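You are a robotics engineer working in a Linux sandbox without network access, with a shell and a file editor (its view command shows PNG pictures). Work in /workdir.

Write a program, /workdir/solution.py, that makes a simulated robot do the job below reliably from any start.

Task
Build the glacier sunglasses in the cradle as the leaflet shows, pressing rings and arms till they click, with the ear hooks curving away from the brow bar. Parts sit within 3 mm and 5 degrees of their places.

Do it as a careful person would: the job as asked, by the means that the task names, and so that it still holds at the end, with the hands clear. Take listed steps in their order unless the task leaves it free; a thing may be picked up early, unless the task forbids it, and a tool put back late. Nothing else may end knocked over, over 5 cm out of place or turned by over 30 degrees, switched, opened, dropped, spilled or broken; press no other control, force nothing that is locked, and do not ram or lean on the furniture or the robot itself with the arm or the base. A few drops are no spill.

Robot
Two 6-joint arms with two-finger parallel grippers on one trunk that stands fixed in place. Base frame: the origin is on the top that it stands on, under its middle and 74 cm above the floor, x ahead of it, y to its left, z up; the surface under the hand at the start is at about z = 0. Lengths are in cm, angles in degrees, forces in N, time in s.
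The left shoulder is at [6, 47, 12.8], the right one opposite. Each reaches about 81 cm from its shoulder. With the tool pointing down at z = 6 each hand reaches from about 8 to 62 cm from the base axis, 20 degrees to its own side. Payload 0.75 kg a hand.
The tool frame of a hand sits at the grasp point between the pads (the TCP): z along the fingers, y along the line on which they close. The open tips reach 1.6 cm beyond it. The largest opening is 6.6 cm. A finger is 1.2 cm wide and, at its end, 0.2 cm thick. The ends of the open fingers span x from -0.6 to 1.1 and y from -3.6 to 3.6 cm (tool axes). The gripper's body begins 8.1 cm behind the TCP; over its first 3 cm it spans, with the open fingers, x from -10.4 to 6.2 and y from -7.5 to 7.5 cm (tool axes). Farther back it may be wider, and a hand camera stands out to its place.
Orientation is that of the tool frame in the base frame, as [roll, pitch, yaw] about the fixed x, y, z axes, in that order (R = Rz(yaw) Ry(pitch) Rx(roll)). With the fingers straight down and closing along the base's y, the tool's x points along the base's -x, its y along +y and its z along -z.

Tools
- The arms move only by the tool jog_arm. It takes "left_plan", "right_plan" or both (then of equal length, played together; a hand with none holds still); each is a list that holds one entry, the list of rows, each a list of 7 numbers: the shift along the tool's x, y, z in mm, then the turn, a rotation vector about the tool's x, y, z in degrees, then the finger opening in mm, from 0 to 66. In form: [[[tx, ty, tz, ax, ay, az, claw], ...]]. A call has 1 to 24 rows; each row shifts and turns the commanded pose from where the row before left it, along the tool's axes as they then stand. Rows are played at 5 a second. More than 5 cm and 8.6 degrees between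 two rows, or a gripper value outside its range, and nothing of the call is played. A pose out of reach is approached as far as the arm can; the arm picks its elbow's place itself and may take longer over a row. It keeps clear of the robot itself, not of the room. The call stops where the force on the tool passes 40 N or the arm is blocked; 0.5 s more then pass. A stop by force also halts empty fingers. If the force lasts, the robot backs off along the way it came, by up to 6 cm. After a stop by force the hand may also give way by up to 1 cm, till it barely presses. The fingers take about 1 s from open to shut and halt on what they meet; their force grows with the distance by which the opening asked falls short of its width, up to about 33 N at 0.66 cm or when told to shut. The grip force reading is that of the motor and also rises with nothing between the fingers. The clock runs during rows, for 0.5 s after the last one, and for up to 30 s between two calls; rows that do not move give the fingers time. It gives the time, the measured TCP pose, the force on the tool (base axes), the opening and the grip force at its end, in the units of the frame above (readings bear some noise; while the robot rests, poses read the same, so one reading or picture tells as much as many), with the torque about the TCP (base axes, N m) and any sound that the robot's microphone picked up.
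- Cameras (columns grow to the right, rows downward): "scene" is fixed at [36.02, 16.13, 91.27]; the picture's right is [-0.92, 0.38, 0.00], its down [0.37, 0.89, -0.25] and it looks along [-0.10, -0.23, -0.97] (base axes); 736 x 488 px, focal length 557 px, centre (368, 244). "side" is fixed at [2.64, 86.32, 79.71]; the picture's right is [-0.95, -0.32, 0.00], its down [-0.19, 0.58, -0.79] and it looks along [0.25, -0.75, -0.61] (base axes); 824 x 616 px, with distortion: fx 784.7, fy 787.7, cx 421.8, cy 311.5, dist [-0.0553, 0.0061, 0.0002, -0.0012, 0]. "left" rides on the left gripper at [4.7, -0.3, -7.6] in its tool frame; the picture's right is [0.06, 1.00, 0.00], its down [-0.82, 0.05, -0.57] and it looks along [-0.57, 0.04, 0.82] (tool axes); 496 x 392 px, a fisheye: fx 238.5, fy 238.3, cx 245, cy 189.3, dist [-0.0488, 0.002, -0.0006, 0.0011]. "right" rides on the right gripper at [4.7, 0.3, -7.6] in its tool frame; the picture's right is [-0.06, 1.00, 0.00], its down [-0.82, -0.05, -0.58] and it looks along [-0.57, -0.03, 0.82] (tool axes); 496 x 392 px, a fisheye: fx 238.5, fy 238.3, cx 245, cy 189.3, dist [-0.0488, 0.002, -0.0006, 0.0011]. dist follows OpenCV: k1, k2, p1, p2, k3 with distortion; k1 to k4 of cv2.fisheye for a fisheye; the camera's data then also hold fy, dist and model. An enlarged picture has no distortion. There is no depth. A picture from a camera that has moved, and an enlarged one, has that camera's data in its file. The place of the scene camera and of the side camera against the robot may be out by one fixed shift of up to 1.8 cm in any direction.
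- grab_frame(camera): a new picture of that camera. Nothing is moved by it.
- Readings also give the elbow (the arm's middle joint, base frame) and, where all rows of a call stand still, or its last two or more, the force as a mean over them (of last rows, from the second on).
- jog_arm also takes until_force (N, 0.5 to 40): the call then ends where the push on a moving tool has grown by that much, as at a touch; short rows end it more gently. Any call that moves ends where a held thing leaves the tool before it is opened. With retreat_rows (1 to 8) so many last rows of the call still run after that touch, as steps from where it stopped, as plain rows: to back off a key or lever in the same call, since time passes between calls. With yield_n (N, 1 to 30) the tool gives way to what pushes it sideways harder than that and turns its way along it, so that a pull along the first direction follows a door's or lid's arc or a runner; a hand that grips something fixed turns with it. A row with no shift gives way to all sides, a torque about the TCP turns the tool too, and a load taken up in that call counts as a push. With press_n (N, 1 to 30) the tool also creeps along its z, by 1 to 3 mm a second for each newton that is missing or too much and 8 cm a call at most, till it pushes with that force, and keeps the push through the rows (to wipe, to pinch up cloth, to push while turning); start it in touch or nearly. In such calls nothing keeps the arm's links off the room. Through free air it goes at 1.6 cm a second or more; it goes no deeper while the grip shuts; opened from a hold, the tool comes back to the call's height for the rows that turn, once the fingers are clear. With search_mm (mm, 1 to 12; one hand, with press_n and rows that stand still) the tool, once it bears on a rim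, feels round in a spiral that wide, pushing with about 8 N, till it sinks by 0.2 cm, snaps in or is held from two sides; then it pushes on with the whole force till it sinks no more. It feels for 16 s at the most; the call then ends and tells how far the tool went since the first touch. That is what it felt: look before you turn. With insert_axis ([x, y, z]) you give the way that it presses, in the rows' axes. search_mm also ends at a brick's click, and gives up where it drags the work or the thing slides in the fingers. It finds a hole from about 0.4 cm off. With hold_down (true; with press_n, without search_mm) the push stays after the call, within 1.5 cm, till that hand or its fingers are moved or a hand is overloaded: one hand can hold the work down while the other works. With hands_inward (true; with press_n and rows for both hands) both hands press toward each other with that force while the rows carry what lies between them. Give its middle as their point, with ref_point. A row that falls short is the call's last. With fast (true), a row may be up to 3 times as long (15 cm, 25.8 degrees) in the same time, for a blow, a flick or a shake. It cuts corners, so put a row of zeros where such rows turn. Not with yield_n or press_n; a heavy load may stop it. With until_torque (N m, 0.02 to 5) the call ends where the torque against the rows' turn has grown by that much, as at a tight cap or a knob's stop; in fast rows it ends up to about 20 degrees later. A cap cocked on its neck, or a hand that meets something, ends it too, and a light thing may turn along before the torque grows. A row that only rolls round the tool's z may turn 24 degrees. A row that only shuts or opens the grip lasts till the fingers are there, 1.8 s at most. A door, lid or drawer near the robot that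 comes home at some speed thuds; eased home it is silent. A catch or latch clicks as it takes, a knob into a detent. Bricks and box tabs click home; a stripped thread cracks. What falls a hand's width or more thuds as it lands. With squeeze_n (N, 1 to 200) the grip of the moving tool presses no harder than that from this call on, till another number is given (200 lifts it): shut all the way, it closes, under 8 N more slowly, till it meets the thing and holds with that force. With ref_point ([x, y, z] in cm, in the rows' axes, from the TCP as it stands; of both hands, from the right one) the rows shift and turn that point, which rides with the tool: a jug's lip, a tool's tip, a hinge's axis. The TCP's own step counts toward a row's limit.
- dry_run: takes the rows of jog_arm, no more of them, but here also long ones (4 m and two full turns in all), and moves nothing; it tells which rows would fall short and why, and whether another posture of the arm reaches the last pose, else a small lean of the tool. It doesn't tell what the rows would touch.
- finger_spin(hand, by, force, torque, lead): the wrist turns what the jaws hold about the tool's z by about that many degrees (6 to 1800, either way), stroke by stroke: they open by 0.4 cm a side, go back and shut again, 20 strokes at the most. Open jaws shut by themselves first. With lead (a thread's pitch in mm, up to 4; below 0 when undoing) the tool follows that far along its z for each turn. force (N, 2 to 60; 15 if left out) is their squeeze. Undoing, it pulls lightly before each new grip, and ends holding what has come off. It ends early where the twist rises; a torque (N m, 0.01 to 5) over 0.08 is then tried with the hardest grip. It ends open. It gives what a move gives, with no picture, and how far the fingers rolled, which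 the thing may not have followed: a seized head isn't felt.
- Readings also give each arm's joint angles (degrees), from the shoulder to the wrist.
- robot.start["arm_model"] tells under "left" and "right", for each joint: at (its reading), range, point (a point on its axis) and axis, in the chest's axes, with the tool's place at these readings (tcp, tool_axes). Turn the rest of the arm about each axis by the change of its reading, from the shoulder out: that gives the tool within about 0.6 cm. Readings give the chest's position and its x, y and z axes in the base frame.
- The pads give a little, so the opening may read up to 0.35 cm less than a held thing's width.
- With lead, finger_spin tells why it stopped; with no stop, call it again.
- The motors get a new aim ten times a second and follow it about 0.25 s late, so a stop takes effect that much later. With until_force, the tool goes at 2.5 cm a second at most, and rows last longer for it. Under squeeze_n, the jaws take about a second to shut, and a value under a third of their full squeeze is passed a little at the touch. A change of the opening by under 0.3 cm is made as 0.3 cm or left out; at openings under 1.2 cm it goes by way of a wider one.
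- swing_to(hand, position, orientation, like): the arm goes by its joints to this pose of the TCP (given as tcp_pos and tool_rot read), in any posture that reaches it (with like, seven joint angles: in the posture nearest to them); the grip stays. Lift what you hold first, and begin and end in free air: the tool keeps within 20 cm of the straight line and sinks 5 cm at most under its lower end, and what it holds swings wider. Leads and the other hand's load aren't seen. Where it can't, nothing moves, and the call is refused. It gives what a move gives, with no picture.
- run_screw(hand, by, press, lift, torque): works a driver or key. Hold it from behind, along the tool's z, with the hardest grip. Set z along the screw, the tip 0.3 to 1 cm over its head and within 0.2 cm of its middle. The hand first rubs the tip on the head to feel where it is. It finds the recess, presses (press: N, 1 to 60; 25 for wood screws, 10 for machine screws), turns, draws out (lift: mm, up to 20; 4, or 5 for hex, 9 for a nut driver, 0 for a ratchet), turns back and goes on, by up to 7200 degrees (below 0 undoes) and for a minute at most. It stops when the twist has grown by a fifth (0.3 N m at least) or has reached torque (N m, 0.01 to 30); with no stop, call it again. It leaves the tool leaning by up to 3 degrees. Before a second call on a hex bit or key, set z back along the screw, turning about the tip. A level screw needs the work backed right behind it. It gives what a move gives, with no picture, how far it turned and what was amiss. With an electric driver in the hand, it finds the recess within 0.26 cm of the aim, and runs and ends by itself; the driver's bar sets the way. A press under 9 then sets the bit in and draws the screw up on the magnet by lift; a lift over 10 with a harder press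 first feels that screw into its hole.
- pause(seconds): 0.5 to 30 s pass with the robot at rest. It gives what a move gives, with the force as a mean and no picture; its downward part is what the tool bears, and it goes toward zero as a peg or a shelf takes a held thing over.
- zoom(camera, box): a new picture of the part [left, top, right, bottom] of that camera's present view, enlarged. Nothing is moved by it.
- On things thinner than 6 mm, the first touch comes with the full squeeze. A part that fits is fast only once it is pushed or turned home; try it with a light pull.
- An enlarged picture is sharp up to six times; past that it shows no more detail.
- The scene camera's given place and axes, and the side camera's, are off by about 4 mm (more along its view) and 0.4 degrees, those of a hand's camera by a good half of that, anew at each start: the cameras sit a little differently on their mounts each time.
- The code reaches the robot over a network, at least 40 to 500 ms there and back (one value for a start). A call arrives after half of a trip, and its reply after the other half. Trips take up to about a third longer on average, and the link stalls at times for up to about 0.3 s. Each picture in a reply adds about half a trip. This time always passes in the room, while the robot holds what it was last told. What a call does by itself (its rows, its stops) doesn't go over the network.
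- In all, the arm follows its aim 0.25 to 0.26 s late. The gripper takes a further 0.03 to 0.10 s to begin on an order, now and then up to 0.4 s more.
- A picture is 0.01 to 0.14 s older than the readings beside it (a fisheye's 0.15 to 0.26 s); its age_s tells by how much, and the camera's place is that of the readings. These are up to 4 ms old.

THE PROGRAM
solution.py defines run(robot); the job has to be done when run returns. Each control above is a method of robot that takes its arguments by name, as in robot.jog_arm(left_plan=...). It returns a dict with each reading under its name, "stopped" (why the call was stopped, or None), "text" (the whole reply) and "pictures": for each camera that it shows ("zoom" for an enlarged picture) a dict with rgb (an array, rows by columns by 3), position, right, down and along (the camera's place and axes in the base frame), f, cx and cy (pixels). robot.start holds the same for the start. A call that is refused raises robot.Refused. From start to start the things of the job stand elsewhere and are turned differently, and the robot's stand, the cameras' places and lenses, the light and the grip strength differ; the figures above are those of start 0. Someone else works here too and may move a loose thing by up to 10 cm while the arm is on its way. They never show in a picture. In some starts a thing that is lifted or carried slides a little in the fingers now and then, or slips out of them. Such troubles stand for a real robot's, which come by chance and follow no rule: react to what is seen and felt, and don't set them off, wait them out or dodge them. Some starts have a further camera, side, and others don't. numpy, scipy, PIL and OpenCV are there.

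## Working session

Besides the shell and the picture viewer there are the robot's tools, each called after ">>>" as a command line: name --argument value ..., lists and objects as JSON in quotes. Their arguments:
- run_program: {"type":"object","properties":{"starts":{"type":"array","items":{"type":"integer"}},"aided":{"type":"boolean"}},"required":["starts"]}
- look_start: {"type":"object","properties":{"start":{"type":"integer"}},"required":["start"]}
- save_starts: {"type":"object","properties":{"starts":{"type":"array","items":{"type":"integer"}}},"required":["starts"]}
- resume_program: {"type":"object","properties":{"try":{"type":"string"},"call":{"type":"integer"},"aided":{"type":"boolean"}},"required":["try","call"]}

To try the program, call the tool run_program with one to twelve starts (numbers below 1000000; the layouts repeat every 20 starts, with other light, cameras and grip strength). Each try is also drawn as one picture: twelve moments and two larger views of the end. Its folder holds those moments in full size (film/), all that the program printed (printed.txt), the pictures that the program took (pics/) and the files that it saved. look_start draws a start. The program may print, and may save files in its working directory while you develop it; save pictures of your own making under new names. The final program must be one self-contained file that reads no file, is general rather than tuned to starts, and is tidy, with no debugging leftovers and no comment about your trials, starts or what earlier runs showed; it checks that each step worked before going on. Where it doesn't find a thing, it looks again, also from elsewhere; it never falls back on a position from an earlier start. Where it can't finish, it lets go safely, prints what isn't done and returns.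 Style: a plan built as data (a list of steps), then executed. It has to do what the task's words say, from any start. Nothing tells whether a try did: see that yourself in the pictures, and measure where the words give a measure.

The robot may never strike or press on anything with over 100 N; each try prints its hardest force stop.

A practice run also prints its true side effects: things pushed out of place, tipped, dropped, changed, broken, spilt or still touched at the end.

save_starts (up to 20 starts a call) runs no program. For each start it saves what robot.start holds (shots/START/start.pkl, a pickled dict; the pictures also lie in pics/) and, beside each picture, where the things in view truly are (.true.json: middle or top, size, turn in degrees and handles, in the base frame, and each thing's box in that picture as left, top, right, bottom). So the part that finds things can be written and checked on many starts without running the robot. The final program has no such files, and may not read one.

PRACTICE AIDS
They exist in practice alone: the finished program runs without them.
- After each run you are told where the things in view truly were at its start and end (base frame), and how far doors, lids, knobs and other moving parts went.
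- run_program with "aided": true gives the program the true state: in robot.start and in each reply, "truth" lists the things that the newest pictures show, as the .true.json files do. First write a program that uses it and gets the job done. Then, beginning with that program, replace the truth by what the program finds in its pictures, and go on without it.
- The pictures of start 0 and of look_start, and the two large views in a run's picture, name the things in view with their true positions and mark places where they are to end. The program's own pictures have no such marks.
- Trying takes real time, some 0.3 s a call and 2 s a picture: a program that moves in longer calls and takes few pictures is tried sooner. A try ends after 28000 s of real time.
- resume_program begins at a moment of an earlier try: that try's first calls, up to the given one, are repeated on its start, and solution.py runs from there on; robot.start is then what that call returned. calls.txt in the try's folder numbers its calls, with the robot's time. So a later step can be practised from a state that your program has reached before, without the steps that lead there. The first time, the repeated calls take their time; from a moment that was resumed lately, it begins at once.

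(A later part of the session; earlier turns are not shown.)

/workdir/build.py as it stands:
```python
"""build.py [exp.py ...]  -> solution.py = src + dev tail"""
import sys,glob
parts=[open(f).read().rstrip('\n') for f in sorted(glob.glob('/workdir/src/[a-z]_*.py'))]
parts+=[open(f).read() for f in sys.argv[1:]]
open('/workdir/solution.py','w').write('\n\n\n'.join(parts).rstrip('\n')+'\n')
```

```bash
cd /workdir && cat src/j_skills.py
```

```text
# ---------------------------------------------------------------------------
# Handling a part: taking it, bringing it over a seat, and the ways of making it fast
# ---------------------------------------------------------------------------

HARDEST = 34    # N with which a part is pressed at the most
PADS = pose((0, 0, 1.2))    # where the pads bear, in the tool's frame


def behold(scene, hands, part, focus=None, radius=None):
    """Look at a part, which may have shifted a little; it has to be there."""
    part.loosen(0.05, 1)
    seen = scene.look(hands, part.middle if focus is None else focus, radius or span(part))
    if not seen.sees(part) and not (seen.hits and refit(seen.shots, scene.bodies(), part).sees(part)):
        part.missed = 2
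        raise Trouble(f'the {part.name} is not where it was')
    return seen


def gauge(scene, hands, part):
    """Look at a part that has been let go with an open mind, and finely where its turn matters."""
    shots = behold(scene, hands, part).shots
    refit(shots, scene.bodies(), part)
    if YAW_WEIGHT[part.name]:
        part.loosen(0.05, 4, afresh=True)
        fit(shots, scene.bodies(), [part], spacing=4)


def disturb(scene, part):
    """Allow for a touch having moved a part, what it rests on, and the board."""
    part.loosen(0.1, 2, afresh=True)
    for host in part.lineage()[1:]:
        if host in scene.stock:
            host.loosen(0.05, 0.5)
    scene.jolt()


def come_round(scene, hand, part, grasp, seat=None):
    """Bring the open fingers round a part as it lies, or round where it would be in a seat."""
    def target(distance):
        return backed((part.T if seat is None else seat.at()) @ grasp.pose, distance)

    set_opening(hand, grasp.wide)
    travel(scene, hand, target(BACK_OFF))
    behold(scene, [hand], part)
    back = -target(0)[:3, 2]
    if lack(hand, target(BACK_OFF), back=back)[0] > grasp.spare / 4:
        settle(hand, target(BACK_OFF - 1), grasp.spare / 5, 1.0, back=back)
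    set_opening(hand, grasp.opening)
    settle(hand, target(1.5), 0.15, 0.4, back=back)
    behold(scene, [hand], part)
    settle(hand, shifted(target(0), 0.25 * Z), 0.07, 0.15, back=back)
    if lack(hand, shifted(target(0), 0.25 * Z), back=back)[0] > 0.2:
        raise Trouble(f'the fingers do not come round the {part.name}')
    advance(hand, -Z, hand.tool.T[2, 3] - target(0)[2, 3] + (0.4 if grasp.feel else -0.1))
    ease(hand)


def grip(scene, hand, part, grasp):
    come_round(scene, hand, part, grasp)
    set_opening(hand, 0, squeeze_n=grasp.squeeze)
    scene.rest()
    if not -0.25 < hand.width - grasp.width < 0.2:
        set_opening(hand, grasp.opening)
        raise Trouble(f'the fingers did not close on the {part.name}')
    pads, pivot = hand.tool.T @ PADS, grasp.pose @ PADS
    askew = untwist(inv(pads) @ part.T @ pivot) * grasp.freedom
    part.put(pads @ twist(askew) @ inv(pivot), hand.tool, pivot, grasp.freedom)
    part.loosen(0.1, 2.5, afresh=True)
    hand.held, hand.held_width = part, hand.width
    for other in scene.parts:
        if wedged(other, part) and not scene.holder(other):
            other.put(other.T, part)
    scene.jolt()


def withdraw(scene, hand, part):
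    """Open the fingers that are on a part, and draw them away."""
    set_opening(hand, hand.width + (0.5 if hand.width > 3 else 1.4))
    disturb(scene, part)
    draw(hand, 1, -hand.tool.T[:3, 2])
    spread(scene, hand)
    draw(hand, BACK_OFF - 2, -hand.tool.T[:3, 2], 1.0)


def let_go(scene, hand):
    part, hand.held = hand.held, None
    withdraw(scene, hand, part)


def pass_on(scene, hand, meeting):
    part = hand.held
    travel(scene, hand, meeting.pose @ inv(part.local))
    behold(scene, [hand], part)
    grip(scene, hand.partner, part, meeting.grasp)
    let_go(scene, hand)
    behold(scene, [hand.partner], part)


def set_aside(scene, hand):
    """Put what the hand holds on the bare table, however it is held."""
    part = hand.held
    for spot, yaw in itertools.product(LAY_DOWN, (0, 30, -30, 60, -60, 90, -90)):
        T = pose((*spot, 0), turn(Z, yaw) @ hand.tool.T[:3, :3])
        T = shifted(T, (3 - apply(T @ part.local, part.shape.corners)[:, 2].min()) * Z)
        q = hand.joints(T)
        if np.isfinite(hand.chain.strain(q)) and find_way(scene, hand, q):
            travel(scene, hand, T)
            break
    advance(hand, -Z, hand.tool.T[2, 3], 0.6)
    ease(hand)
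    part.put(part.T)
    let_go(scene, hand)


def watchers(scene, hand, focus):
    """The hand and, if it can get a view of the focus from another side, its partner."""
    T = vantage(scene, hand.partner, focus, unit(focus - hand.camera.T[:3, 3]))
    if T is None or find_way(scene, hand.partner, hand.partner.joints(T)) is None:
        return [hand]
    travel(scene, hand.partner, T)
    set_opening(hand.partner, WIDEST)
    return scene.hands


def misplacement(part, seat):
    """How far a part's foot is beside a seat's axis and above the seat, and the angle by which it is off."""
    d = part.T[:3, 3] - seat.at()[:3, 3]
    angles = np.degrees(untwist(inv(seat.at()) @ part.T)[3:]) * (1, 1, YAW_WEIGHT[part.name])
    return np.linalg.norm(np.cross(d, seat.up)), d @ seat.up, np.linalg.norm(angles)


def line_up(scene, hand, seat):
    """Bring the held part just over the mouth of a seat. Gives the hands that watch it."""
    part = hand.held

    def hover(height, within, level):
        settle(hand, seat.at(seat.mouth + height) @ inv(part.local), within, level, part.local[:3, 3], seat.up)
        return behold(scene, hands, part, seat.at(seat.mouth + height / 2)[:3, 3], min(span(part), 3) + height)

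    travel(scene, hand, seat.at(seat.mouth + 2.5) @ inv(part.local))
    behold(scene, [hand], part)
    hands = watchers(scene, hand, seat.at(seat.mouth + 0.3)[:3, 3]) if seat.mouth else [hand]
    shots = hover(1.5, 0.2, 0.4).shots
    refit(shots, scene.bodies(), part, [PADS @ inv(part.pivot)])
    if seat.host is scene.cradle:
        refit(shots, scene.bodies(), scene.cradle, [pose()])
    for allowed in (0.05, 0.05, 0.06, 0.07, 0.08) if seat.mouth else (0.5, 0.5, 1.0):
        seen = hover(0.35, 0.8 * allowed, 0.15)
        if seat.host is not scene.board and not seen.sees(seat.host, 0.4, 10):
            raise Trouble(f'the {seat.host.name} is not where it was')
        aside, _, angle = misplacement(part, seat)
        if aside < allowed and angle < 0.5 + 15 * allowed:
            return hands
    raise Trouble(f'the {part.name} does not come into line')


def press(hand, way, clicks):
    """Press harder and harder till there have been more clicks, or the force is spent. Tells whether there have."""
    start = hand.tool.T[:3, 3]
    for _ in range(20):
        if hand.clicks > clicks or hand.push > HARDEST or (hand.tool.T[:3, 3] - start) @ way > 1.2:
            break
        nudge(hand, shifted(hand.tool.T, 0.25 * way), 0.08)
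    ease(hand)
    return hand.clicks > clicks


def lay(scene, hand, seat):
    """Set the held part down in a seat, or let it fall the last bit where the fingers can't follow."""
    part, clicks = hand.held, hand.clicks
    advance(hand, -seat.up, misplacement(part, seat)[1] - seat.drop)
    ease(hand)
    aside, above, _ = misplacement(part, seat)
    if above > max(seat.drop + 0.5, seat.mouth - 0.6) or seat.drop > seat.mouth and aside > 0.1:
        raise Trouble(f'the {part.name} does not go straight down')
    part.put(seat.at() @ twist(untwist(inv(seat.at()) @ part.T) * (0.5, 0.5, 0, 0, 0, 1)), seat.host)
    part.fast = hand.clicks > clicks
    let_go(scene, hand)


def plug(scene, hand, seat):
    """Press the held part into its socket till it clicks."""
    part, clicks = hand.held, hand.clicks
    advance(hand, -seat.up, misplacement(part, seat)[1] + 0.4)
    if misplacement(part, seat)[1] > seat.mouth - 0.2 or not press(hand, -seat.up, clicks):
        raise Trouble(f'the {part.name} did not click')
    part.put(seat.at(), seat.host, pose(), (0.3, 0.3, 0.3, 0.2, 0.2, 0.05))
    part.fast = True
    let_go(scene, hand)


def slide(scene, hand, seat):
    """Thread the held part on and lead it all the way down."""
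    part, moving = hand.held, True
    post(scene, hand.partner)
    while moving and misplacement(part, seat)[1] > 1.0:
        above = misplacement(part, seat)[1]
        track = seat.at() @ inv(part.local) if above < seat.mouth - 1 else None
        moving = advance(hand, -seat.up, min(2.0, above - 0.8), 0.6, TOUCH + 1, track)
        behold(scene, [hand], part)
    lay(scene, hand, seat)


def tamp(scene, part):
    """Press a ring that lies in its rim with two fingertips, till it clicks."""
    def tips(yaw, lean):
        return part.T @ pose((0, 0, 0.5), tool_axes(yaw, lean)) @ pose((-0.07, 0, -FINGERTIP))

    def awkwardness(hand, yaw, lean):
        q = hand.joints(backed(tips(yaw, lean), 1.5))
        if np.isinf(hand.chain.strain(q)) or scene.clearance(hand.outline_at(q, 4.5)) < 0.4:
            return np.inf
        distance, angle = gap(hand.tool.T, tips(yaw, lean))
        return hand.chain.strain(q) + lean / 5 + distance / 20 + angle / 100

    hand, *how = min(itertools.product(scene.hands, ALL_ROUND, (0, 10)), key=lambda way: awkwardness(*way))
    if gap(hand.tool.T, tips(*how))[0] > 6:
        post(scene, hand.partner)
    set_opening(hand, 4.5)
    travel(scene, hand, backed(tips(*how), 2.5))
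    settle(hand, backed(tips(*how), 1.5), 0.2, 0.4)
    behold(scene, [hand], part)
    clicks = hand.clicks
    settle(hand, shifted(tips(*how), 0.3 * Z), 0.07, 0.2)
    part.fast = press(hand, -Z, clicks)
    disturb(scene, part)
    draw(hand, 2, Z, 1.0)
    behold(scene, [hand], part)
    if not part.fast:
        raise Trouble(f'the {part.name} did not click')


def true_up(scene, part, seat):
    """Close the fingers round a seat and open them again, which rights a part that sits awry in it."""
    aside, grasps = unit((part.T - seat.at())[:3, 3] * (1, 1, 0)), GRASPS[part.name]
    if part.name == 'lens':
        grasps = [replace(grasp, cost=10 * (aside @ seat.at()[:3, :3] @ grasp.pose[:3, 0]) ** 2)
                  for grasp in LENS_SWEEPS]
    takes = Planner(scene, part).takes(seat.at(), itertools.product(scene.hands, grasps))
    if not takes:
        raise Trouble(f'no hand gets at the {part.name}')
    hand, grasp = min(takes, key=takes.get)
    post(scene, hand.partner)
    come_round(scene, hand, part, grasp, seat)
    set_opening(hand, 0, squeeze_n=10.0)
    part.put(seat.at(), seat.host)
    withdraw(scene, hand, part)
    gauge(scene, watchers(scene, hand, part.middle), part)


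def wedged(part, other, within=0.05):
    """Whether a part is a lens whose edge is caught in a socket of the other, the frame."""
    return ((part.name, other.name) == ('lens', 'frame') and abs(apply(inv(other.T), part.middle)[1]) > RIM_Y + 2
            and separation(part.shape, part.T, other.shape, other.T, 1.0) < within)


def pull_out(scene, lens, frame):
    """Hold the frame where it lies with one hand, and pull a wedged lens free with the other."""
    def room(tug, hold):
        A, B = lens.T @ tug.pose, jaws(frame.T @ hold.pose, hold.width)
        return min(apart(jaws(A, tug.opening), B), apart(jaws(backed(A), tug.wide), B))

    tugs = Planner(scene, lens).takes(lens.T, itertools.product(scene.hands, LENS_TUGS))
    holds = Planner(scene, frame).takes(frame.T)
    pairs = sorted(itertools.product(tugs, holds), key=lambda pair: tugs[pair[0]] + holds[pair[1]])
    for (hand, tug), (helper, hold) in pairs:
        if hand is not helper and room(tug, hold) > 0.7:
            break
    else:
        raise Trouble('the hands can not take the wedged lens and the frame together')
    sockets = apply(frame.T, [(SOCKET_X, s * SOCKET_Y, 0) for s in BOTH])
    host, away = frame.parent, unit(min(lens.middle - sockets, key=np.linalg.norm) * (1, 1, 0))
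    post(scene, hand)
    grip(scene, helper, frame, hold)
    try:
        grip(scene, hand, lens, tug)
        track, stand = hand.tool.T, helper.tool.T
        for _ in range(14):
            advance(hand, away, 0.25, 0.25, np.inf, track)
            nudge(helper, blend(helper.tool.T, stand, 0.5), 0.1)
            scene.jolt(3)
            behold(scene, scene.hands, frame)
            if not wedged(lens, frame, 0.4):
                break
        else:
            raise Trouble('the lens does not come out of the socket')
    finally:
        frame.put(frame.T, host)
        if hand.held and wedged(lens, frame):
            lens.put(lens.T, frame)
            let_go(scene, hand)
        let_go(scene, helper)
    draw(hand, LIFT['lens'])
    gauge(scene, scene.hands, frame)
```

```bash
cd /workdir && cat src/k_plan.py tail_dev.py tail_log.py
```

```text
# ---------------------------------------------------------------------------
# The plan, in the leaflet's order, and its execution
# ---------------------------------------------------------------------------

TRIES = 8                   # setbacks in one step after which the job is given up
NEAR, SQUARE = 0.24, 4.7    # cm and degrees within which a part counts as being in its place


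@dataclass(frozen=True)
class Step:
    """A part of some kind goes to a place on what an earlier step built."""
    name: str
    kind: str
    onto: str
    place: tuple
    mouth: float             # cm above its place at which it begins to enter
    enter: object            # how the hand that holds it brings it in
    drop: float = 0.0        # cm above its place at which it is let go, as the fingers can't follow
    mend: float = 0.0        # cm from its place within which it is righted where it lies
    level: bool = False      # it lies level once it is in its place
    clicks: bool = False     # it is done only once it has clicked
    fasten: object = None    # what makes it click once it lies there


def pair(kind, onto, place, *how, **more):
    x, y, z = place
    return [Step(f'{side} {kind}', kind, onto.format(side=side), (x, s * y, z), *how, **more)
            for side, s in (('left', 1), ('right', -1))]


PLAN = [
    Step('frame', 'frame', 'cradle', (0, 0, MAT_TOP + 0.04), 0.6, lay, level=True),
    *pair('lens', 'frame', (0, RIM_Y, LIP_TOP), 0.7, lay, drop=0.82, mend=0.9, level=True),
    *pair('ring', 'frame', (0, RIM_Y, 0.4), 0.2, lay, drop=0.25, clicks=True, fasten=tamp),
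    *pair('arm', 'frame', (SOCKET_X, SOCKET_Y, SOCKET_TOP - TENON), TENON, plug, clicks=True),
    *pair('shield', '{side} arm', (0, 0, TENON + 0.05), ARM_LENGTH - TENON, slide, level=True),
    *pair('hook', '{side} arm', (0, 0, ARM_LENGTH - HOOK_DEPTH), HOOK_DEPTH, lay, mend=NEAR),
]


class Job:
    def __init__(self, robot):
        self.scene = Scene(robot, [step.kind for step in PLAN])
        self.parts = {'cradle': self.scene.cradle}   # the part that each step uses
        self.failed = []                             # grasps that have not worked
        self.setbacks = Counter()                    # how often each step has gone wrong
        self.surveyed = False

    def survey(self):
        """Find the board; parts that have a stand are first looked for on it."""
        scene = self.scene
        scene.parts = [scene.cradle]
        for kind, stands in STANDS.items():
            for part, (at, _) in zip([part for part in scene.stock if part.name == kind], stands):
                part.put(pose(at))
                part.loosen(0.05, 1, afresh=True)
                scene.parts.append(part)
        find_board(scene)
        for hand in scene.hands:
            post(scene, hand)
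            calibrate(scene, hand)
            scene.look([hand])
        self.surveyed = True

    def seats(self, step):
        return [Seat(self.parts[step.onto], pose(step.place, turn(Z, yaw)), step.mouth, step.drop)
                for yaw in SAME[step.kind]]

    def nearest_seat(self, step):
        return min(self.seats(step), key=lambda seat: gap(self.parts[step.name].T, seat.at())[1])

    def in_place(self, step):
        part = self.parts.get(step.name)
        if part not in self.scene.parts or self.scene.holder(part):
            return False
        aside, above, angle = misplacement(part, self.nearest_seat(step))
        proud = 0.15 if step.fasten and not part.fast else 0.0
        return part.fast or np.hypot(aside, above - proud) < NEAR and angle < SQUARE

    def done(self, step):
        return self.in_place(step) and (self.parts[step.name].fast or not step.clicks)

    def bed(self, step):
        """Take a part that has been seen in its place to lie level there from now on."""
        part = self.parts.get(step.name)
        if step.level and self.in_place(step) and part.freedom is not LEVEL and not part.missed:
            seat = self.nearest_seat(step)
            part.put(seat.at() @ levelled(inv(seat.at()) @ part.T), seat.host, pose(), LEVEL)
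            part.loosen(0.03, 0.3, afresh=True)

    def doubt_all(self):
        """Allow again for any part having been lifted or tipped."""
        for part in self.scene.stock:
            if part.freedom is LEVEL:
                part.freedom = 1.0

    def find_again(self, step):
        """Look closely for a step's part, first where it was last known to be or would have fallen."""
        scene, part, seat = self.scene, self.parts[step.name], self.nearest_seat(step)
        over_seat = misplacement(part, seat)[0] < 1.5
        shots = search(scene, part, [seat.at(), part.T] if over_seat else [fallen(part)])
        if seat.host is scene.cradle and misplacement(part, seat)[0] < 4:
            refit(shots, scene.fixtures + scene.parts, scene.cradle, [pose(), levelled(part.T @ inv(seat.local))])
        if misplacement(part, self.nearest_seat(step))[0] < 1.5:
            part.put(part.T, seat.host)
        self.bed(step)

    def next_step(self):
        """Find what has gone missing or seems out of place, and give the first step that is not done."""
        scene = self.scene
        if not any(hand.held for hand in scene.hands):
            for part in scene.stock:
                if part not in self.parts.values() and (part not in scene.parts or part.missed > 1):
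                    search(scene, part, [part.T] if part in scene.parts else [])
        for step in PLAN:
            part = self.parts.get(step.name)
            if part and not scene.holder(part) and not part.fast and (part.missed > 1 or not self.in_place(step)):
                self.empty_hands()
                self.find_again(step)
            if not self.done(step):
                return step
        return None

    def choose(self, step):
        """The spare part of the step's kind that is in the way, or else the easiest to bring."""
        spare = [part for part in self.scene.stock if part.name == step.kind and part not in self.parts.values()]
        spare = [part for part in spare if wedged(part, self.parts[step.onto])] or spare
        goals = dict.fromkeys(self.seats(step), 0.0)
        return min(spare, key=lambda part: len(spare) > 1 and Planner(self.scene, part).first_leg(goals).cost)

    def carry(self, part, goals, enter):
        """Take a part to one of the goals, with halts on the way if need be, and bring it in."""
        scene = self.scene
        for _ in range(6):
            holder = scene.holder(part)
            leg = Planner(scene, part, self.failed).first_leg(goals, holder)
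            if leg.hand is None:
                self.empty_hands()
                raise Trouble(f'no grasp brings the {part.name} to its place')
            post(scene, leg.hand.partner)
            if holder is None:
                self.failed.append(leg.grasp)
                grip(scene, leg.hand, part, leg.grasp)
                draw(leg.hand, LIFT[part.name])
                extricate(scene, leg.hand)
                behold(scene, [leg.hand], part)
                self.failed.pop()
            if isinstance(leg.end, Meeting):
                pass_on(scene, leg.hand, leg.end)
                continue
            hands = line_up(scene, leg.hand, leg.end)
            (enter if leg.end in goals else lay)(scene, leg.hand, leg.end)
            gauge(scene, hands, part)
            if leg.end in goals:
                return
        raise Trouble(f'the {part.name} does not get to its place')

    def do(self, step):
        if step.name not in self.parts:
            self.parts[step.name] = self.choose(step)
        scene, part, seat = self.scene, self.parts[step.name], self.nearest_seat(step)
        aside, above, angle = misplacement(part, seat)
        if wedged(part, seat.host):
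            pull_out(scene, part, seat.host)
            return
        if np.hypot(aside, above) < step.mend and angle < 45 and not scene.holder(part):
            true_up(scene, part, seat)
        elif not (self.in_place(step) and step.fasten and self.setbacks[step.name] % 2):
            self.carry(part, dict.fromkeys(self.seats(step), 0.0), step.enter)
        if self.in_place(step) and step.fasten and not part.fast:
            step.fasten(scene, part)
        if not self.done(step):
            raise Trouble(f'the {part.name} is not in its place')
        for each in PLAN:
            self.bed(each)

    def empty_hands(self):
        for hand in self.scene.hands:
            if hand.held:
                set_aside(self.scene, hand)

    def recover(self):
        """After a setback: note what has been lost, and get the hands clear."""
        scene = self.scene
        scene.rest()
        self.doubt_all()
        for hand in scene.hands:
            part = hand.held
            if part and hand.width < hand.held_width - 0.25:
                hand.held = None
                if part.parent is hand.tool:
                    part.put(fallen(part))
                    scene.forget(part)
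            extricate(scene, hand)
            if hand.held is None:
                spread(scene, hand)
            elif part.missed:
                set_aside(scene, hand)

    def inspect(self):
        """Look the whole work over from two sides, and leave the hands clear of it."""
        self.doubt_all()
        views_of(self.scene, apply(self.parts['frame'].T, (0, 0, 6)), 7)
        for hand in self.scene.hands:
            post(self.scene, hand)

    def finish(self):
        """Let go of whatever is held, and take the hands away."""
        self.recover()
        self.empty_hands()
        for hand in self.scene.hands:
            post(self.scene, hand)


def run(robot):
    job = Job(robot)
    name, troubled, inspected = 'survey', False, False
    while job.setbacks[name] < TRIES:
        try:
            if troubled:
                job.recover()
            if not job.surveyed:
                job.survey()
            troubled, step = False, job.next_step()
            if step:
                name, inspected = step.name, False
                job.do(step)
            elif inspected:
                break
            else:
                name, inspected = 'inspection', True
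                job.inspect()
        except (Trouble, robot.Refused) as trouble:
            print(f'{name}: {trouble}')
            job.setbacks[name] += 1
            troubled = True
    try:
        job.finish()
    except (Trouble, robot.Refused) as trouble:
        print(f'The hands could not be taken away: {trouble}')
    left = [step.name for step in PLAN if not job.done(step)]
    print(f'Not done: {", ".join(left)}.' if left else 'The sunglasses are built.')
# ---- development harness (never part of the final program) ----
import pickle,os,io,time,traceback
np.set_printoptions(precision=2,suppress=True,linewidth=160)
class Recorder:
    def __init__(s,robot): s.r=robot; s.start=robot.start; s.Refused=robot.Refused; s.n=0; s.forces=[]; s.t=robot.start.get('t',0); s.f=open('replies.pkl','wb'); pickle.dump(robot.start,s.f)
    def __getattr__(s,name):
        def call(**kw):
            r=getattr(s.r,name)(**kw); s.n+=1; s.t=r.get('t',s.t); s.last=r; s.truth=r.get('truth',s.__dict__.get('truth'))
            if name=='jog_arm': s.forces.append({h:r[h+'_ft_force'][2] for h in('left','right')})
            slim=dict(r,pictures={k:{a:b for a,b in p.items() if a!='rgb'} for k,p in r.get('pictures',{}).items()})
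            pickle.dump((name,kw,slim),s.f); s.f.flush(); return r
        return call
class Saver(pickle.Pickler):
    def persistent_id(s,o):
        if isinstance(o,Shape): return ('shape',[k for k,v in SHAPES.items() if v is o][0])
        if type(o).__name__ in('Recorder','Replay'): return ('robot',)
        if isinstance(o,type) and globals().get(o.__name__) is o and o.__name__ in MINE: return ('class',o.__name__)
        if callable(o) and getattr(o,'__globals__',None) is globals(): return ('class',o.__name__)
MINE=('Body','Hand','Scene','Chain','Grasp','Step','Job','Seat','Shot','Meeting','Leg','Fit')
def dump_state(o,path):
    with open(path,'wb') as f: Saver(f).dump(o)
def load_state(path,robot):
    u=type('U',(pickle.Unpickler,),dict(persistent_load=lambda s,i:SHAPES[i[1]] if i[0]=='shape' else robot if i[0]=='robot' else globals()[i[1]]))
    return upgrade(u(open(path,'rb')).load())
def overlay(shot,F=None,k=1,bodies=None):
    im=np.ascontiguousarray(shot.rgb[:,:,::-1]).astype(np.uint8)
    im=cv2.resize(im,None,fx=k,fy=k,interpolation=cv2.INTER_CUBIC) if k!=1 else im
    pt=lambda a:(int(((a[0]+.5)*k-.5)*16),int(((a[1]+.5)*k-.5)*16))
    for b in F or []:
        if not b.matched: continue
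        sm=outline_samples(shot,b,F,9)
        if not len(sm['P']): continue
        uv=shot.pixels(apply(b.T,sm['P'])); miss=np.nan_to_num(find_edges(shot,uv,sm['normal'],sm['weights'],np.full(len(uv),4.)),nan=1e3)
        for a,m in zip(uv,miss): cv2.circle(im,pt(a),20,(0,255,0) if abs(m)<1.5 else (255,0,255) if abs(m)<500 else (0,0,255),-1,cv2.LINE_AA,4)
    for b in bodies or []:
        V=inv(shot.camera.T)@b.T; e=b.shape.outline(inv(V)[:3,3])
        for i,j,_ in e:
            Q=apply(V,np.linspace(b.shape.corners[i],b.shape.corners[j],8))
            if (Q[:,2]>.3).all(): cv2.polylines(im,[np.clip([pt(a) for a in shot.project(Q)],-1e6,1e6).astype(np.int32)],False,(255,255,0),1,cv2.LINE_AA,4)
    return im
def tw(T):
    d=untwist(T); return '[%.2f %.2f %.2f | %.1f %.1f %.1f]'%(*d[:3],*np.degrees(d[3:]))
LOG=[None]
def say(*a):
    if LOG[0] is None: LOG[0]=open('dev.txt','w')
    print(*a,file=LOG[0],flush=True)
_study=Scene.study
def study(self,shots):
    before=[h.tool.T for h,_ in shots]; t=time.process_time(); F=_study(self,shots); n=self.robot.n
    os.makedirs('fits',exist_ok=True)
    for k,(h,s) in enumerate(shots): cv2.imwrite(f'fits/{n:04d}_{k}.jpg',overlay(s,self.bodies()),[1,88])
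    seen={id(h):(h,b) for (h,_),b in zip(shots,before)}
    say(f'  look@{n} t={self.robot.t:.0f} {time.process_time()-t:.1f}s',*[h.side[0]+tw(inv(b)@h.tool.T) for h,b in seen.values()],' '.join(f'{b.name[:2]}{F.found.get(b,0)}/{k}' for b,k in F.sought.items() if k>9))
    self.last=[(s.rgb.astype(np.uint8),s.f,s.centre,s.fisheye,s.camera.T) for _,s in shots]; return F
Scene.study=study

NAMES={'glacier frame':'frame','dark lens':'lens','lens ring':'ring','temple arm':'arm','side shield':'shield','ear hook':'hook'}
def true_of(robot,part):
    tr=robot.__dict__.get('truth') or []; c=[t for t in tr if t['name']=='frame cradle']
    if c: robot.origin=np.array([*c[0]['centre'][:2],0]); robot.yaw=c[0]['yaw']+90
    o=robot.__dict__.get('origin'); L=[t for t in tr if NAMES.get(t['name'])==part.name]
    if o is None or not L: return ''
    R=turn(Z,-robot.yaw); t=min(L,key=lambda t:np.linalg.norm(R@(t['centre']-o)-part.middle))
    c=R@(t['centre']-o); f=lambda v:' '.join('%.1f'%x for x in v)
    return f"TRUE {f(c)} yaw {t['yaw']+90-robot.yaw:.0f} tilt {t.get('tilt')} ERR {f(part.middle-c)}"

def upgrade(job):
    sc=job.scene
    if not hasattr(sc,'cradle'):
        sc.cradle=Body('cradle',SHAPES['cradle'],freedom=np.array([1,1,0.02,0.02,0.02,1])); sc.cradle.loosen(.1,.5); sc.parts.insert(0,sc.cradle); job.parts['cradle']=sc.cradle; job.setbacks=Counter()
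        f=job.parts.get('frame')
        if f and f.parent is sc.board: f.parent=sc.cradle
    if not hasattr(sc,'ghosts'): sc.ghosts={}; sc.cradle.freedom=LEVEL
    for p in sc.stock:
        if np.shape(p.freedom)==(6,) and np.allclose(p.freedom,LEVEL): p.freedom=LEVEL
    return job
# ---- logging + resume (dev only) ----
def _wrap(name,pre=None,post_=None,owner=None):
    G=globals(); f=getattr(owner,name) if owner else G[name]
    def g(*a,**k):
        if pre: say(f'{name}@{ROB[0].n}',pre(*a,**k))
        r=f(*a,**k)
        if post_: say(f' ={name}@{ROB[0].n}',post_(r,*a,**k))
        return r
    g.__name__=name
    setattr(owner,name,g) if owner else G.__setitem__(name,g)
ROB=[None]; JOB=[None]
def _g(g): return '%sw%.1f/%.0f'%('nip' if g.feel else '',g.width,angle_between(g.pose[:3,2],-Z))
def _off(part,seat): return tw(inv(seat.at())@part.T)
def _F(hand): return 'F%.0f w%.2f c%d'%(hand.push,hand.width,hand.clicks)
_wrap('first_leg',None,lambda r,s,goals,holder=None:'NONE' if r.hand is None else f'{s.part.name} {r.cost:.1f} {r.hand.side} {_g(r.grasp)} '+('goal' if r.end in goals else 'meet '+_g(r.end.grasp) if isinstance(r.end,Meeting) else 'halt '+tw(r.end.at())),Planner)
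_wrap('grip',lambda sc,h,p,g:f'{p.name} {tw(p.T)}',lambda r,sc,h,p,g:f'{tw(inv(g.pose)@inv(p.local))} {_F(h)}')
_wrap('behold',None,lambda r,sc,hs,p,*a:f'{p.name} {tw(inv(PADS)@p.local@p.pivot if sc.holder(p) else p.local)} {true_of(sc.robot,p)}')
_wrap('line_up',None,lambda r,sc,h,s:f'{len(r)} {_off(h.held,s)}')
_wrap('gauge',None,lambda r,sc,hs,p:f'{p.name} {tw(p.local)} {true_of(sc.robot,p)}')
_wrap('true_up',lambda sc,p,s:p.name)
_wrap('pull_out',lambda *a:'',lambda *a:'')
_wrap('calibrate',None,lambda r,sc,h:str(h.camera.local[:3,3]))
_wrap('press',None,lambda r,h,w,c:f'{r} {_F(h)} peak {ROB[0].peak(h):.0f}')
_wrap('advance',None,lambda r,h,w,d,*a,**k:f'{w[2]:.1f} {d:.2f} {r} {_F(h)}')
_wrap('examine',lambda sc,p,f,*a:f'{p.name} {f}',lambda r,sc,p,f,*a:f'{bool(r)} {tw(p.T)} {true_of(sc.robot,p)}')
_wrap('search',lambda sc,p,*a:f'{p.name} missed {p.missed}')
_wrap('let_go',lambda sc,h,*a:h.side+' '+_F(h))
_ease=ease
def ease(hand):
    _ease(hand)
    if hand.held: say(' =ease',tw(hand.held.T),_F(hand))
_wrap('set_aside',lambda sc,h,*a:h.side)
_wrap('pass_on',lambda sc,h,m:h.side)
_wrap('inspect',lambda s:'',lambda r,s:''.join(f'\nFINAL {k} {tw(p.local)} {true_of(ROB[0],p)}' for k,p in s.parts.items() if k!='cradle'),Job)
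Recorder.peak=lambda s,h:max(f[h.side] for f in s.forces[-4:])
_refit=refit
def refit(shots,bodies,part,*a):
    T=part.T; t=time.process_time(); F=_refit(shots,bodies,part,*a)
    say('    refit',part.name,tw(inv(T)@part.T),f'{F.hits} {F.overall:.2f} {time.process_time()-t:.1f}s',true_of(ROB[0],part)); return F
_print=print
def print(*a,**k):
    _print(*a,**k)
    if 'file' not in k:
        say('PRINT',ROB[0].n,*a); dump_state(JOB[0],f'trouble_{ROB[0].n}.pkl')
        if QUIT and any(q in str(a) for q in QUIT): raise SystemExit
_travel=travel
def travel(scene,hand,T):
    JOB[0].goal=(hand.side,T); _travel(scene,hand,T)
_do=Job.do
def do(self,step):
    r=ROB[0]; dump_state(self,f'state_{r.n}.pkl'); say(f'#### {step.name} @{r.n} t={r.t:.0f}')
    if step.name==STOP or r.t>TMAX: raise SystemExit
    HOOK(self,step); _do(self,step)
    say('DONE',step.name,tw(self.parts[step.name].local),true_of(r,self.parts[step.name]))
Job.do=do
_init=Job.__init__
def init(self,robot):
    JOB[0]=self
    if robot.t>1 and RESUME:
        self.__dict__.update(load_state('/workdir/runs/'+RESUME,robot).__dict__); robot.n=int(re.findall(r'\d+',RESUME)[-1])
    else: _init(self,robot)
    PLAN[:]=[s for s in PLAN if not any(k in s.name for k in SKIP)]
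Job.__init__=init
_run=run
def run(robot):
    robot=ROB[0]=Recorder(robot)
    try: _run(robot)
    except SystemExit: pass
    except Exception: print(traceback.format_exc())
RESUME=None; SKIP=(); STOP=None; QUIT=(); TMAX=4200; HOOK=lambda job,step:None
```

```bash
cd /workdir && ls runs/018_start22/*.pkl | head -30; grep "####\|DONE\|PRINT" runs/018_start22/dev.txt | head -20; printf "RESUME='018_start22/state_172.pkl'\nSTOP='left ring'\n" > cfg.py && python build.py tail_dev.py tail_log.py cfg.py
```

```text
runs/018_start22/replies.pkl
runs/018_start22/state_100.pkl
runs/018_start22/state_1012.pkl
runs/018_start22/state_1219.pkl
runs/018_start22/state_1253.pkl
runs/018_start22/state_1379.pkl
runs/018_start22/state_1485.pkl
runs/018_start22/state_1569.pkl
runs/018_start22/state_1702.pkl
runs/018_start22/state_172.pkl
runs/018_start22/state_1747.pkl
runs/018_start22/state_1897.pkl
runs/018_start22/state_2008.pkl
runs/018_start22/state_2091.pkl
runs/018_start22/state_290.pkl
runs/018_start22/state_375.pkl
runs/018_start22/state_443.pkl
runs/018_start22/state_546.pkl
runs/018_start22/state_637.pkl
runs/018_start22/state_654.pkl
runs/018_start22/state_670.pkl
runs/018_start22/state_816.pkl
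runs/018_start22/state_930.pkl
runs/018_start22/trouble_1200.pkl
runs/018_start22/trouble_1727.pkl
runs/018_start22/trouble_1875.pkl
runs/018_start22/trouble_2182.pkl
runs/018_start22/trouble_227.pkl
runs/018_start22/trouble_494.pkl
runs/018_start22/trouble_637.pkl
#### frame @100 t=176
DONE frame [0.05 0.01 2.65 | 0.1 -0.3 0.3] TRUE 0.1 0.1 3.2 yaw 1 tilt 0 ERR -0.0 -0.1 0.1
#### left lens @172 t=312
PRINT 227 left lens: the frame is not where it was
#### frame @290 t=541
DONE frame [-0.06 0.02 2.65 | 0.1 -0.7 -0.5] TRUE 0.0 0.1 3.2 yaw 0 tilt 0 ERR -0.0 -0.1 0.1
#### left lens @375 t=702
DONE left lens [-0.01 3.53 0.21 | -1.9 -0.6 140.0] TRUE 0.0 3.6 2.9 yaw -11 tilt 0 ERR 0.0 -0.0 0.1
#### right lens @443 t=825
PRINT 494 right lens: the lens slipped out of the left hand
#### frame @546 t=1004
DONE frame [-0.06 0.04 2.65 | 0.0 -0.6 -1.2] TRUE -0.1 0.0 3.2 yaw -1 tilt 0 ERR 0.0 -0.0 0.1
#### right lens @637 t=1187
PRINT 637 right lens: the hands can not take the wedged lens and the frame together
#### right lens @654 t=1221
PRINT 654 right lens: the hands can not take the wedged lens and the frame together
#### right lens @670 t=1253
PRINT 793 right lens: the lens slipped out of the left hand
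#### frame @816 t=1473
DONE frame [-0.02 -0.00 2.65 | -0.0 0.2 -0.2] TRUE 0.0 0.0 3.2 yaw 0 tilt 0 ERR -0.8 0.6 0.1
```

>>> resume_program --try "018_start22" --call 172 --aided true

```text
start 22: the program ran to its end; ended at 2444 s after 1096 calls; force stops 0; side effects: none; picture: runs/019_start22/film.png
truly, at the start (base frame, cm): glacier frame middle [38.9, 17.2, 2.1], turned -29.0 degrees; dark lens middle [31.0, 21.2, 2.0], turned -90.0 degrees; side shield middle [39.9, -10.0, 2.1], turned 12.0 degrees; ear hook middle [41.1, -20.3, 3.7], turned -90.0 degrees; dark lens middle [31.0, 12.2, 1.9], turned -90.0 degrees; side shield middle [41.5, -15.3, 2.1], turned -90.0 degrees; ear hook middle [41.1, -24.8, 3.7], turned -90.0 degrees; lens ring middle [31.0, -13.8, 1.9], turned -90.0 degrees; temple arm middle [42.7, 2.8, 6.4], turned -90.0 degrees; lens ring middle [31.0, -22.8, 1.9], turned -90.0 degrees; temple arm middle [42.7, -3.2, 6.4], turned -90.0 degrees; frame cradle middle [33.0, -0.3, 1.9], turned -90.0 degrees; small parts board middle [35.5, -0.3, 1.7], turned -90.0 degrees; glacier sunglasses leaflet middle [59.0, -2.2, 13.3], turned -90.0 degrees
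truly, at the end (base frame, cm): glacier frame middle [32.5, 0.2, 3.2], turned -82.0 degrees; dark lens middle [32.0, 3.8, 2.9], turned -115.0 degrees; side shield middle [40.6, -9.9, 2.1], turned 14.0 degrees; ear hook middle [42.3, -20.2, 3.7], turned -87.0 degrees; dark lens middle [33.0, -3.3, 2.9], turned -84.0 degrees; side shield middle [42.5, -15.1, 2.1], turned -87.0 degrees; ear hook middle [42.5, -24.7, 3.7], turned -87.0 degrees; lens ring middle [31.9, -14.1, 1.9], turned -87.0 degrees; temple arm middle [42.9, 2.9, 6.4], turned -87.0 degrees; lens ring middle [32.7, -22.7, 1.9], turned -80.0 degrees; temple arm middle [43.1, -3.1, 6.4], turned -87.0 degrees; frame cradle middle [32.4, 0.2, 1.9], turned -83.0 degrees; small parts board middle [35.8, -0.4, 1.7], turned -87.0 degrees; glacier sunglasses leaflet middle [59.0, -2.2, 13.3], turned -90.0 degrees; orange cloth middle [35.7, -57.7, 2.0], its own corners [[30.0, -52.7, 0.1], [26.6, -59.2, 0.8], [45.3, -60.8, 0.1], [40.5, -48.5, 0.1]], 23% lying open
left lens: the frame slipped out of the right hand
left lens: the frame slipped out of the right hand
frame: no grasp brings the frame to its place
frame: no grasp brings the frame to its place
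frame: no grasp brings the frame to its place
frame: the fingers do not come round the frame
frame: no grasp brings the frame to its place
left lens: the lens slipped out of the left hand
left lens: the lens is not in its place
```

```bash
cd /workdir && grep -v "look@\|advance" runs/019_start22/dev.txt | cut -c1-170 | head -130
```

```text
#### left lens @172 t=313
pull_out@172 
grip@174 frame [0.07 -0.00 2.67 | 0.2 -0.0 0.3]
 =behold@179 frame [0.05 0.01 2.67 | 0.1 0.2 0.3] TRUE 0.1 0.1 3.2 yaw 1 tilt 0 ERR -0.0 -0.1 0.1
 =behold@185 frame [0.06 0.01 2.66 | -0.0 0.4 0.3] TRUE 0.1 0.1 3.2 yaw 1 tilt 0 ERR -0.0 -0.1 0.1
 =grip@190 [-0.01 0.02 0.02 | 0.3 -0.3 -0.1] F5 w5.39 c0
grip@190 lens [-0.36 8.91 2.77 | -0.7 -0.5 -60.4]
 =behold@195 lens [-0.41 8.86 0.07 | 2.5 -1.0 -60.6] TRUE -0.5 8.9 2.8 yaw -57 tilt 2 ERR 0.0 -0.1 0.0
 =behold@201 lens [-0.43 8.82 0.05 | 2.9 -1.4 -60.6] TRUE -0.5 8.9 2.8 yaw -57 tilt 2 ERR 0.0 -0.1 -0.0
 =grip@210 [-0.35 -0.04 -0.22 | -0.2 0.3 0.9] F-0 w4.44 c0
 =behold@220 frame [0.02 -0.00 -0.21 | -1.3 -0.3 -1.6] TRUE 0.1 0.1 3.3 yaw 2 tilt 1 ERR -0.0 -0.0 0.1
    refit frame [0.00 0.14 -0.01 | -2.2 0.4 -0.1] 116 0.26 4.2s TRUE 1.6 0.6 6.4 yaw 0 tilt 82 ERR -1.3 -0.4 -2.3
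let_go@228 left F0 w4.34 c0
PRINT 230 left lens: the frame slipped out of the right hand
PRINT 232 left lens: the frame slipped out of the right hand
search@240 frame missed 0
examine@240 frame [-0.04  0.02  3.26]
    refit frame [0.00 0.00 0.00 | 0.0 0.0 0.0] 0 0.00 3.9s TRUE -8.7 -29.1 0.9 yaw 126 tilt 178 ERR 8.7 29.1 2.4
 =examine@257 False [-0.04 0.02 2.66 | 0.1 0.3 0.0] TRUE -8.7 -29.1 0.9 yaw 126 tilt 178 ERR 8.7 29.1 2.4
examine@264 frame [ -9.18 -28.26   1.23]
    refit frame [0.06 0.01 0.04 | -0.7 -4.0 -0.4] 198 0.66 3.2s TRUE -8.7 -29.1 0.9 yaw 126 tilt 178 ERR -0.1 0.0 0.1
 =examine@282 True [-8.86 -29.11 1.57 | -158.5 80.0 -3.5] TRUE -8.7 -29.1 0.9 yaw 126 tilt 178 ERR -0.1 0.0 0.1
#### frame @282 t=520
 =first_leg@282 frame 9.3 right w5.5/180 meet w5.5/24
grip@282 frame [-8.86 -29.11 1.57 | -158.5 80.0 -3.5]
 =behold@287 frame [-8.81 -29.12 1.57 | -158.5 80.5 -1.4] TRUE -8.7 -29.1 0.9 yaw 126 tilt 178 ERR -0.1 -0.0 0.1
 =behold@294 frame [-8.81 -29.13 1.53 | -157.4 80.0 -0.3] TRUE -8.7 -29.1 0.9 yaw 126 tilt 178 ERR -0.1 0.0 0.0
 =grip@300 [0.07 -0.01 0.04 | -0.4 -0.0 0.1] F4 w5.39 c0
 =behold@309 frame [-0.05 -0.01 0.03 | 1.1 -0.6 -0.3] TRUE -8.7 -29.2 4.0 yaw 126 tilt 177 ERR -0.1 0.1 -0.0
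pass_on@309 right
 =behold@314 frame [-0.04 -0.01 0.05 | 1.0 -0.9 -0.1] TRUE -13.1 0.6 25.7 yaw 4 tilt 101 ERR -0.0 0.0 -0.3
grip@314 frame [-13.13 0.01 25.53 | -1.5 139.2 113.7]
 =behold@319 frame [-0.03 -0.00 0.09 | 1.9 -1.0 -0.4] TRUE -13.0 0.6 25.6 yaw 3 tilt 102 ERR -0.2 0.1 -0.3
 =behold@326 frame [0.00 0.00 0.09 | 1.6 -1.1 -0.4] TRUE -13.0 0.7 25.5 yaw 3 tilt 102 ERR -0.2 0.1 -0.2
 =grip@335 [0.11 0.02 0.21 | 0.2 0.7 0.5] F2 w5.39 c0
let_go@335 right F0 w5.39 c0
 =behold@344 frame [-0.14 -0.02 -0.28 | -0.0 -0.6 -0.5] TRUE -13.0 0.7 25.2 yaw 0 tilt 102 ERR -0.0 0.2 0.0
 =first_leg@344 NONE
set_aside@344 left
 =ease [-12.78 4.06 7.46 | 31.4 124.7 99.2] F5 w5.39 c0
let_go@355 left F5 w5.39 c0
PRINT 362 frame: no grasp brings the frame to its place
search@374 frame missed 0
examine@374 frame [-12.51   4.57   7.32]
    refit frame [-0.06 -6.25 0.50 | 76.7 -2.5 3.6] 219 0.86 3.4s TRUE -13.1 3.2 0.6 yaw -32 tilt 180 ERR -0.1 0.0 0.1
 =examine@394 True [-13.16 3.21 1.26 | -50.1 -172.8 -0.4] TRUE -13.1 3.2 0.6 yaw -32 tilt 180 ERR -0.1 0.0 0.1
#### frame @394 t=736
 =first_leg@394 frame 9.2 right w5.5/180 meet w5.5/24
grip@396 frame [-13.16 3.21 1.26 | -50.1 -172.8 -0.4]
 =behold@401 frame [-13.16 3.23 1.17 | -50.6 -172.6 -0.6] TRUE -13.1 3.2 0.6 yaw -32 tilt 180 ERR -0.1 0.0 -0.0
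 =behold@408 frame [-13.14 3.24 1.17 | 50.4 172.6 0.2] TRUE -13.1 3.2 0.6 yaw -32 tilt 180 ERR -0.0 0.0 -0.0
 =grip@412 [0.01 -0.02 0.03 | -0.0 -0.0 -0.0] F4 w5.39 c0
 =behold@420 frame [-0.02 -0.00 0.00 | 0.5 -1.0 -0.2] TRUE -13.1 3.2 2.4 yaw -32 tilt 179 ERR 0.0 0.0 -0.1
pass_on@420 right
 =behold@424 frame [-0.03 0.00 -0.02 | 0.3 -0.7 -0.2] TRUE -13.2 1.0 24.7 yaw -1 tilt 103 ERR -0.0 -0.1 0.1
grip@424 frame [-13.23 0.30 24.98 | 1.0 -139.8 -111.5]
 =behold@430 frame [0.02 -0.00 0.05 | 0.1 -0.6 -0.6] TRUE -13.2 0.9 24.7 yaw -1 tilt 103 ERR -0.1 -0.1 0.0
 =behold@437 frame [0.05 -0.00 0.06 | 0.1 -0.6 -0.4] TRUE -13.1 0.8 24.8 yaw -1 tilt 103 ERR -0.1 -0.0 0.0
 =grip@442 [0.12 0.01 -0.01 | 0.4 0.1 -0.0] F0 w5.39 c0
let_go@442 right F-1 w5.39 c0
 =behold@453 frame [-0.11 -0.03 0.02 | -0.2 -0.1 -0.1] TRUE -13.1 0.7 24.9 yaw 1 tilt 103 ERR -0.0 -0.1 0.1
 =first_leg@453 NONE
set_aside@453 left
 =ease [-12.82 3.61 7.49 | 31.5 126.1 98.3] F3 w5.39 c0
let_go@464 left F3 w5.39 c0
PRINT 471 frame: no grasp brings the frame to its place
search@472 frame missed 0
examine@472 frame [-12.54   4.13   7.35]
    refit frame [0.10 -6.11 1.18 | 75.9 -1.7 2.7] 214 0.80 3.1s TRUE -13.1 3.3 0.6 yaw -31 tilt 180 ERR 0.0 0.1 0.1
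 =examine@494 True [-13.08 3.36 1.28 | -47.9 -173.1 0.0] TRUE -13.1 3.3 0.6 yaw -31 tilt 180 ERR 0.0 0.1 0.1
#### frame @494 t=947
 =first_leg@494 frame 9.1 right w5.5/180 meet w5.5/24
grip@496 frame [-13.08 3.36 1.28 | -47.9 -173.1 0.0]
 =behold@501 frame [-13.09 3.37 1.23 | 48.2 173.4 -0.1] TRUE -13.1 3.3 0.6 yaw -31 tilt 180 ERR 0.0 0.1 0.0
 =behold@508 frame [-13.09 3.39 1.20 | 48.3 172.9 -0.2] TRUE -13.1 3.3 0.6 yaw -31 tilt 180 ERR 0.0 0.1 -0.0
 =grip@516 [-0.04 0.01 0.01 | -0.0 -0.2 0.1] F3 w5.39 c0
 =behold@524 frame [0.05 -0.00 0.01 | 0.0 -0.7 -0.2] TRUE -13.1 3.4 2.3 yaw -31 tilt 179 ERR 0.0 -0.0 0.0
pass_on@524 right
 =behold@528 frame [0.05 0.00 -0.01 | -0.1 -0.4 -0.1] TRUE -12.9 1.1 24.9 yaw 3 tilt 102 ERR -0.1 -0.2 0.2
grip@528 frame [-12.97 0.30 25.22 | -1.0 139.8 113.2]
 =behold@533 frame [0.10 -0.01 0.08 | -0.2 -0.4 -0.5] TRUE -12.9 1.0 24.9 yaw 3 tilt 102 ERR -0.1 -0.2 0.1
 =behold@540 frame [0.12 -0.01 0.10 | -0.1 -0.5 -0.6] TRUE -12.9 0.9 25.0 yaw 3 tilt 102 ERR -0.1 -0.1 0.1
 =grip@550 [0.09 0.01 0.18 | 0.4 0.7 0.6] F2 w5.39 c0
let_go@550 right F-2 w5.39 c0
 =behold@560 frame [-0.09 -0.02 -0.22 | -0.1 -0.6 -0.6] TRUE -12.9 0.9 24.8 yaw 1 tilt 102 ERR -0.1 -0.1 0.1
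 =first_leg@560 NONE
set_aside@560 left
 =ease [-11.74 3.68 7.57 | 1.3 -141.1 -111.2] F1 w5.39 c0
let_go@570 left F1 w5.39 c0
PRINT 576 frame: no grasp brings the frame to its place
search@577 frame missed 0
examine@577 frame [-11.74   4.26   7.43]
    refit frame [-0.06 -6.14 1.47 | 75.9 8.0 10.3] 185 0.71 3.2s TRUE -11.8 3.7 0.6 yaw -2 tilt 169 ERR 0.0 -0.0 0.1
 =examine@598 True [-11.65 3.67 1.25 | -3.0 -168.5 -0.2] TRUE -11.8 3.7 0.6 yaw -2 tilt 169 ERR 0.0 -0.0 0.1
#### frame @598 t=1172
 =first_leg@598 frame 9.8 right w5.5/180 meet w5.5/24
grip@600 frame [-11.65 3.67 1.25 | -3.0 -168.5 -0.2]
 =behold@605 frame [-11.71 3.68 1.20 | -3.5 -169.0 -0.7] TRUE -11.8 3.7 0.6 yaw -2 tilt 169 ERR -0.0 -0.0 0.0
 =behold@611 frame [-11.70 3.68 1.18 | -3.5 -169.2 -0.7] TRUE -11.8 3.7 0.6 yaw -2 tilt 169 ERR -0.0 -0.0 -0.0
 =grip@616 [0.00 0.04 -0.04 | 0.2 -0.2 -0.0] F7 w5.39 c0
 =behold@625 frame [-0.00 -0.01 0.02 | -0.2 -0.3 0.2] TRUE -11.7 3.8 2.5 yaw -2 tilt 169 ERR -0.1 -0.0 -0.1
pass_on@625 right
 =behold@629 frame [-0.02 0.00 0.01 | -0.2 -0.1 0.3] TRUE -12.8 1.1 25.0 yaw 4 tilt 102 ERR -0.1 -0.2 0.2
grip@629 frame [-12.90 0.36 25.29 | -1.1 139.7 113.3]
 =behold@634 frame [0.01 -0.00 0.10 | -0.4 0.1 -0.2] TRUE -12.8 1.0 25.0 yaw 4 tilt 102 ERR -0.1 -0.1 0.1
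 =behold@642 frame [0.02 -0.01 0.13 | -0.3 -0.0 -0.4] TRUE -12.8 0.9 25.1 yaw 4 tilt 102 ERR -0.1 -0.1 0.1
PRINT 648 frame: the fingers do not come round the frame
#### frame @658 t=1315
 =first_leg@658 frame 9.1 right w5.4/180 meet w5.5/24
pass_on@660 right
 =behold@664 frame [-0.03 -0.00 0.03 | -0.4 0.3 0.2] TRUE -12.8 0.9 25.3 yaw 0 tilt 102 ERR -0.1 -0.2 0.2
grip@664 frame [-12.86 0.08 25.66 | 0.0 -139.3 -113.2]
 =behold@669 frame [-0.04 -0.00 0.06 | -0.4 0.3 -0.3] TRUE -12.8 0.8 25.3 yaw 0 tilt 102 ERR -0.1 -0.2 0.2
 =behold@676 frame [-0.02 -0.01 0.07 | -0.3 0.4 -0.3] TRUE -12.8 0.8 25.2 yaw -1 tilt 102 ERR -0.1 -0.2 0.2
 =grip@686 [0.04 0.02 0.32 | 0.6 0.7 0.6] F4 w5.39 c0
let_go@686 right F-1 w5.39 c0
 =behold@695 frame [-0.08 -0.02 -0.33 | -0.4 -0.5 -0.8] TRUE -12.7 0.8 25.0 yaw -2 tilt 102 ERR -0.1 -0.1 0.1
 =first_leg@695 NONE
set_aside@695 left
 =ease [-11.90 3.67 7.56 | 0.1 -140.7 -110.8] F1 w5.39 c0
let_go@705 left F1 w5.39 c0
PRINT 712 frame: no grasp brings the frame to its place
search@713 frame missed 0
examine@713 frame [-11.91   4.26   7.42]
    refit frame [-0.38 -6.05 1.34 | 75.6 6.1 12.5] 186 0.71 3.4s TRUE -11.6 3.5 0.6 yaw -4 tilt 169 ERR -0.1 0.1 0.2
 =examine@733 True [-11.59 3.56 1.36 | -7.3 -167.6 -0.6] TRUE -11.6 3.5 0.6 yaw -4 tilt 169 ERR -0.1 0.1 0.2
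#### frame @733 t=1462
 =first_leg@733 frame 9.7 right w5.5/180 meet w5.5/24
grip@735 frame [-11.59 3.56 1.36 | -7.3 -167.6 -0.6]
 =behold@740 frame [-11.60 3.48 1.25 | -7.0 -168.1 -0.5] TRUE -11.6 3.5 0.6 yaw -4 tilt 169 ERR -0.1 -0.0 0.1
```

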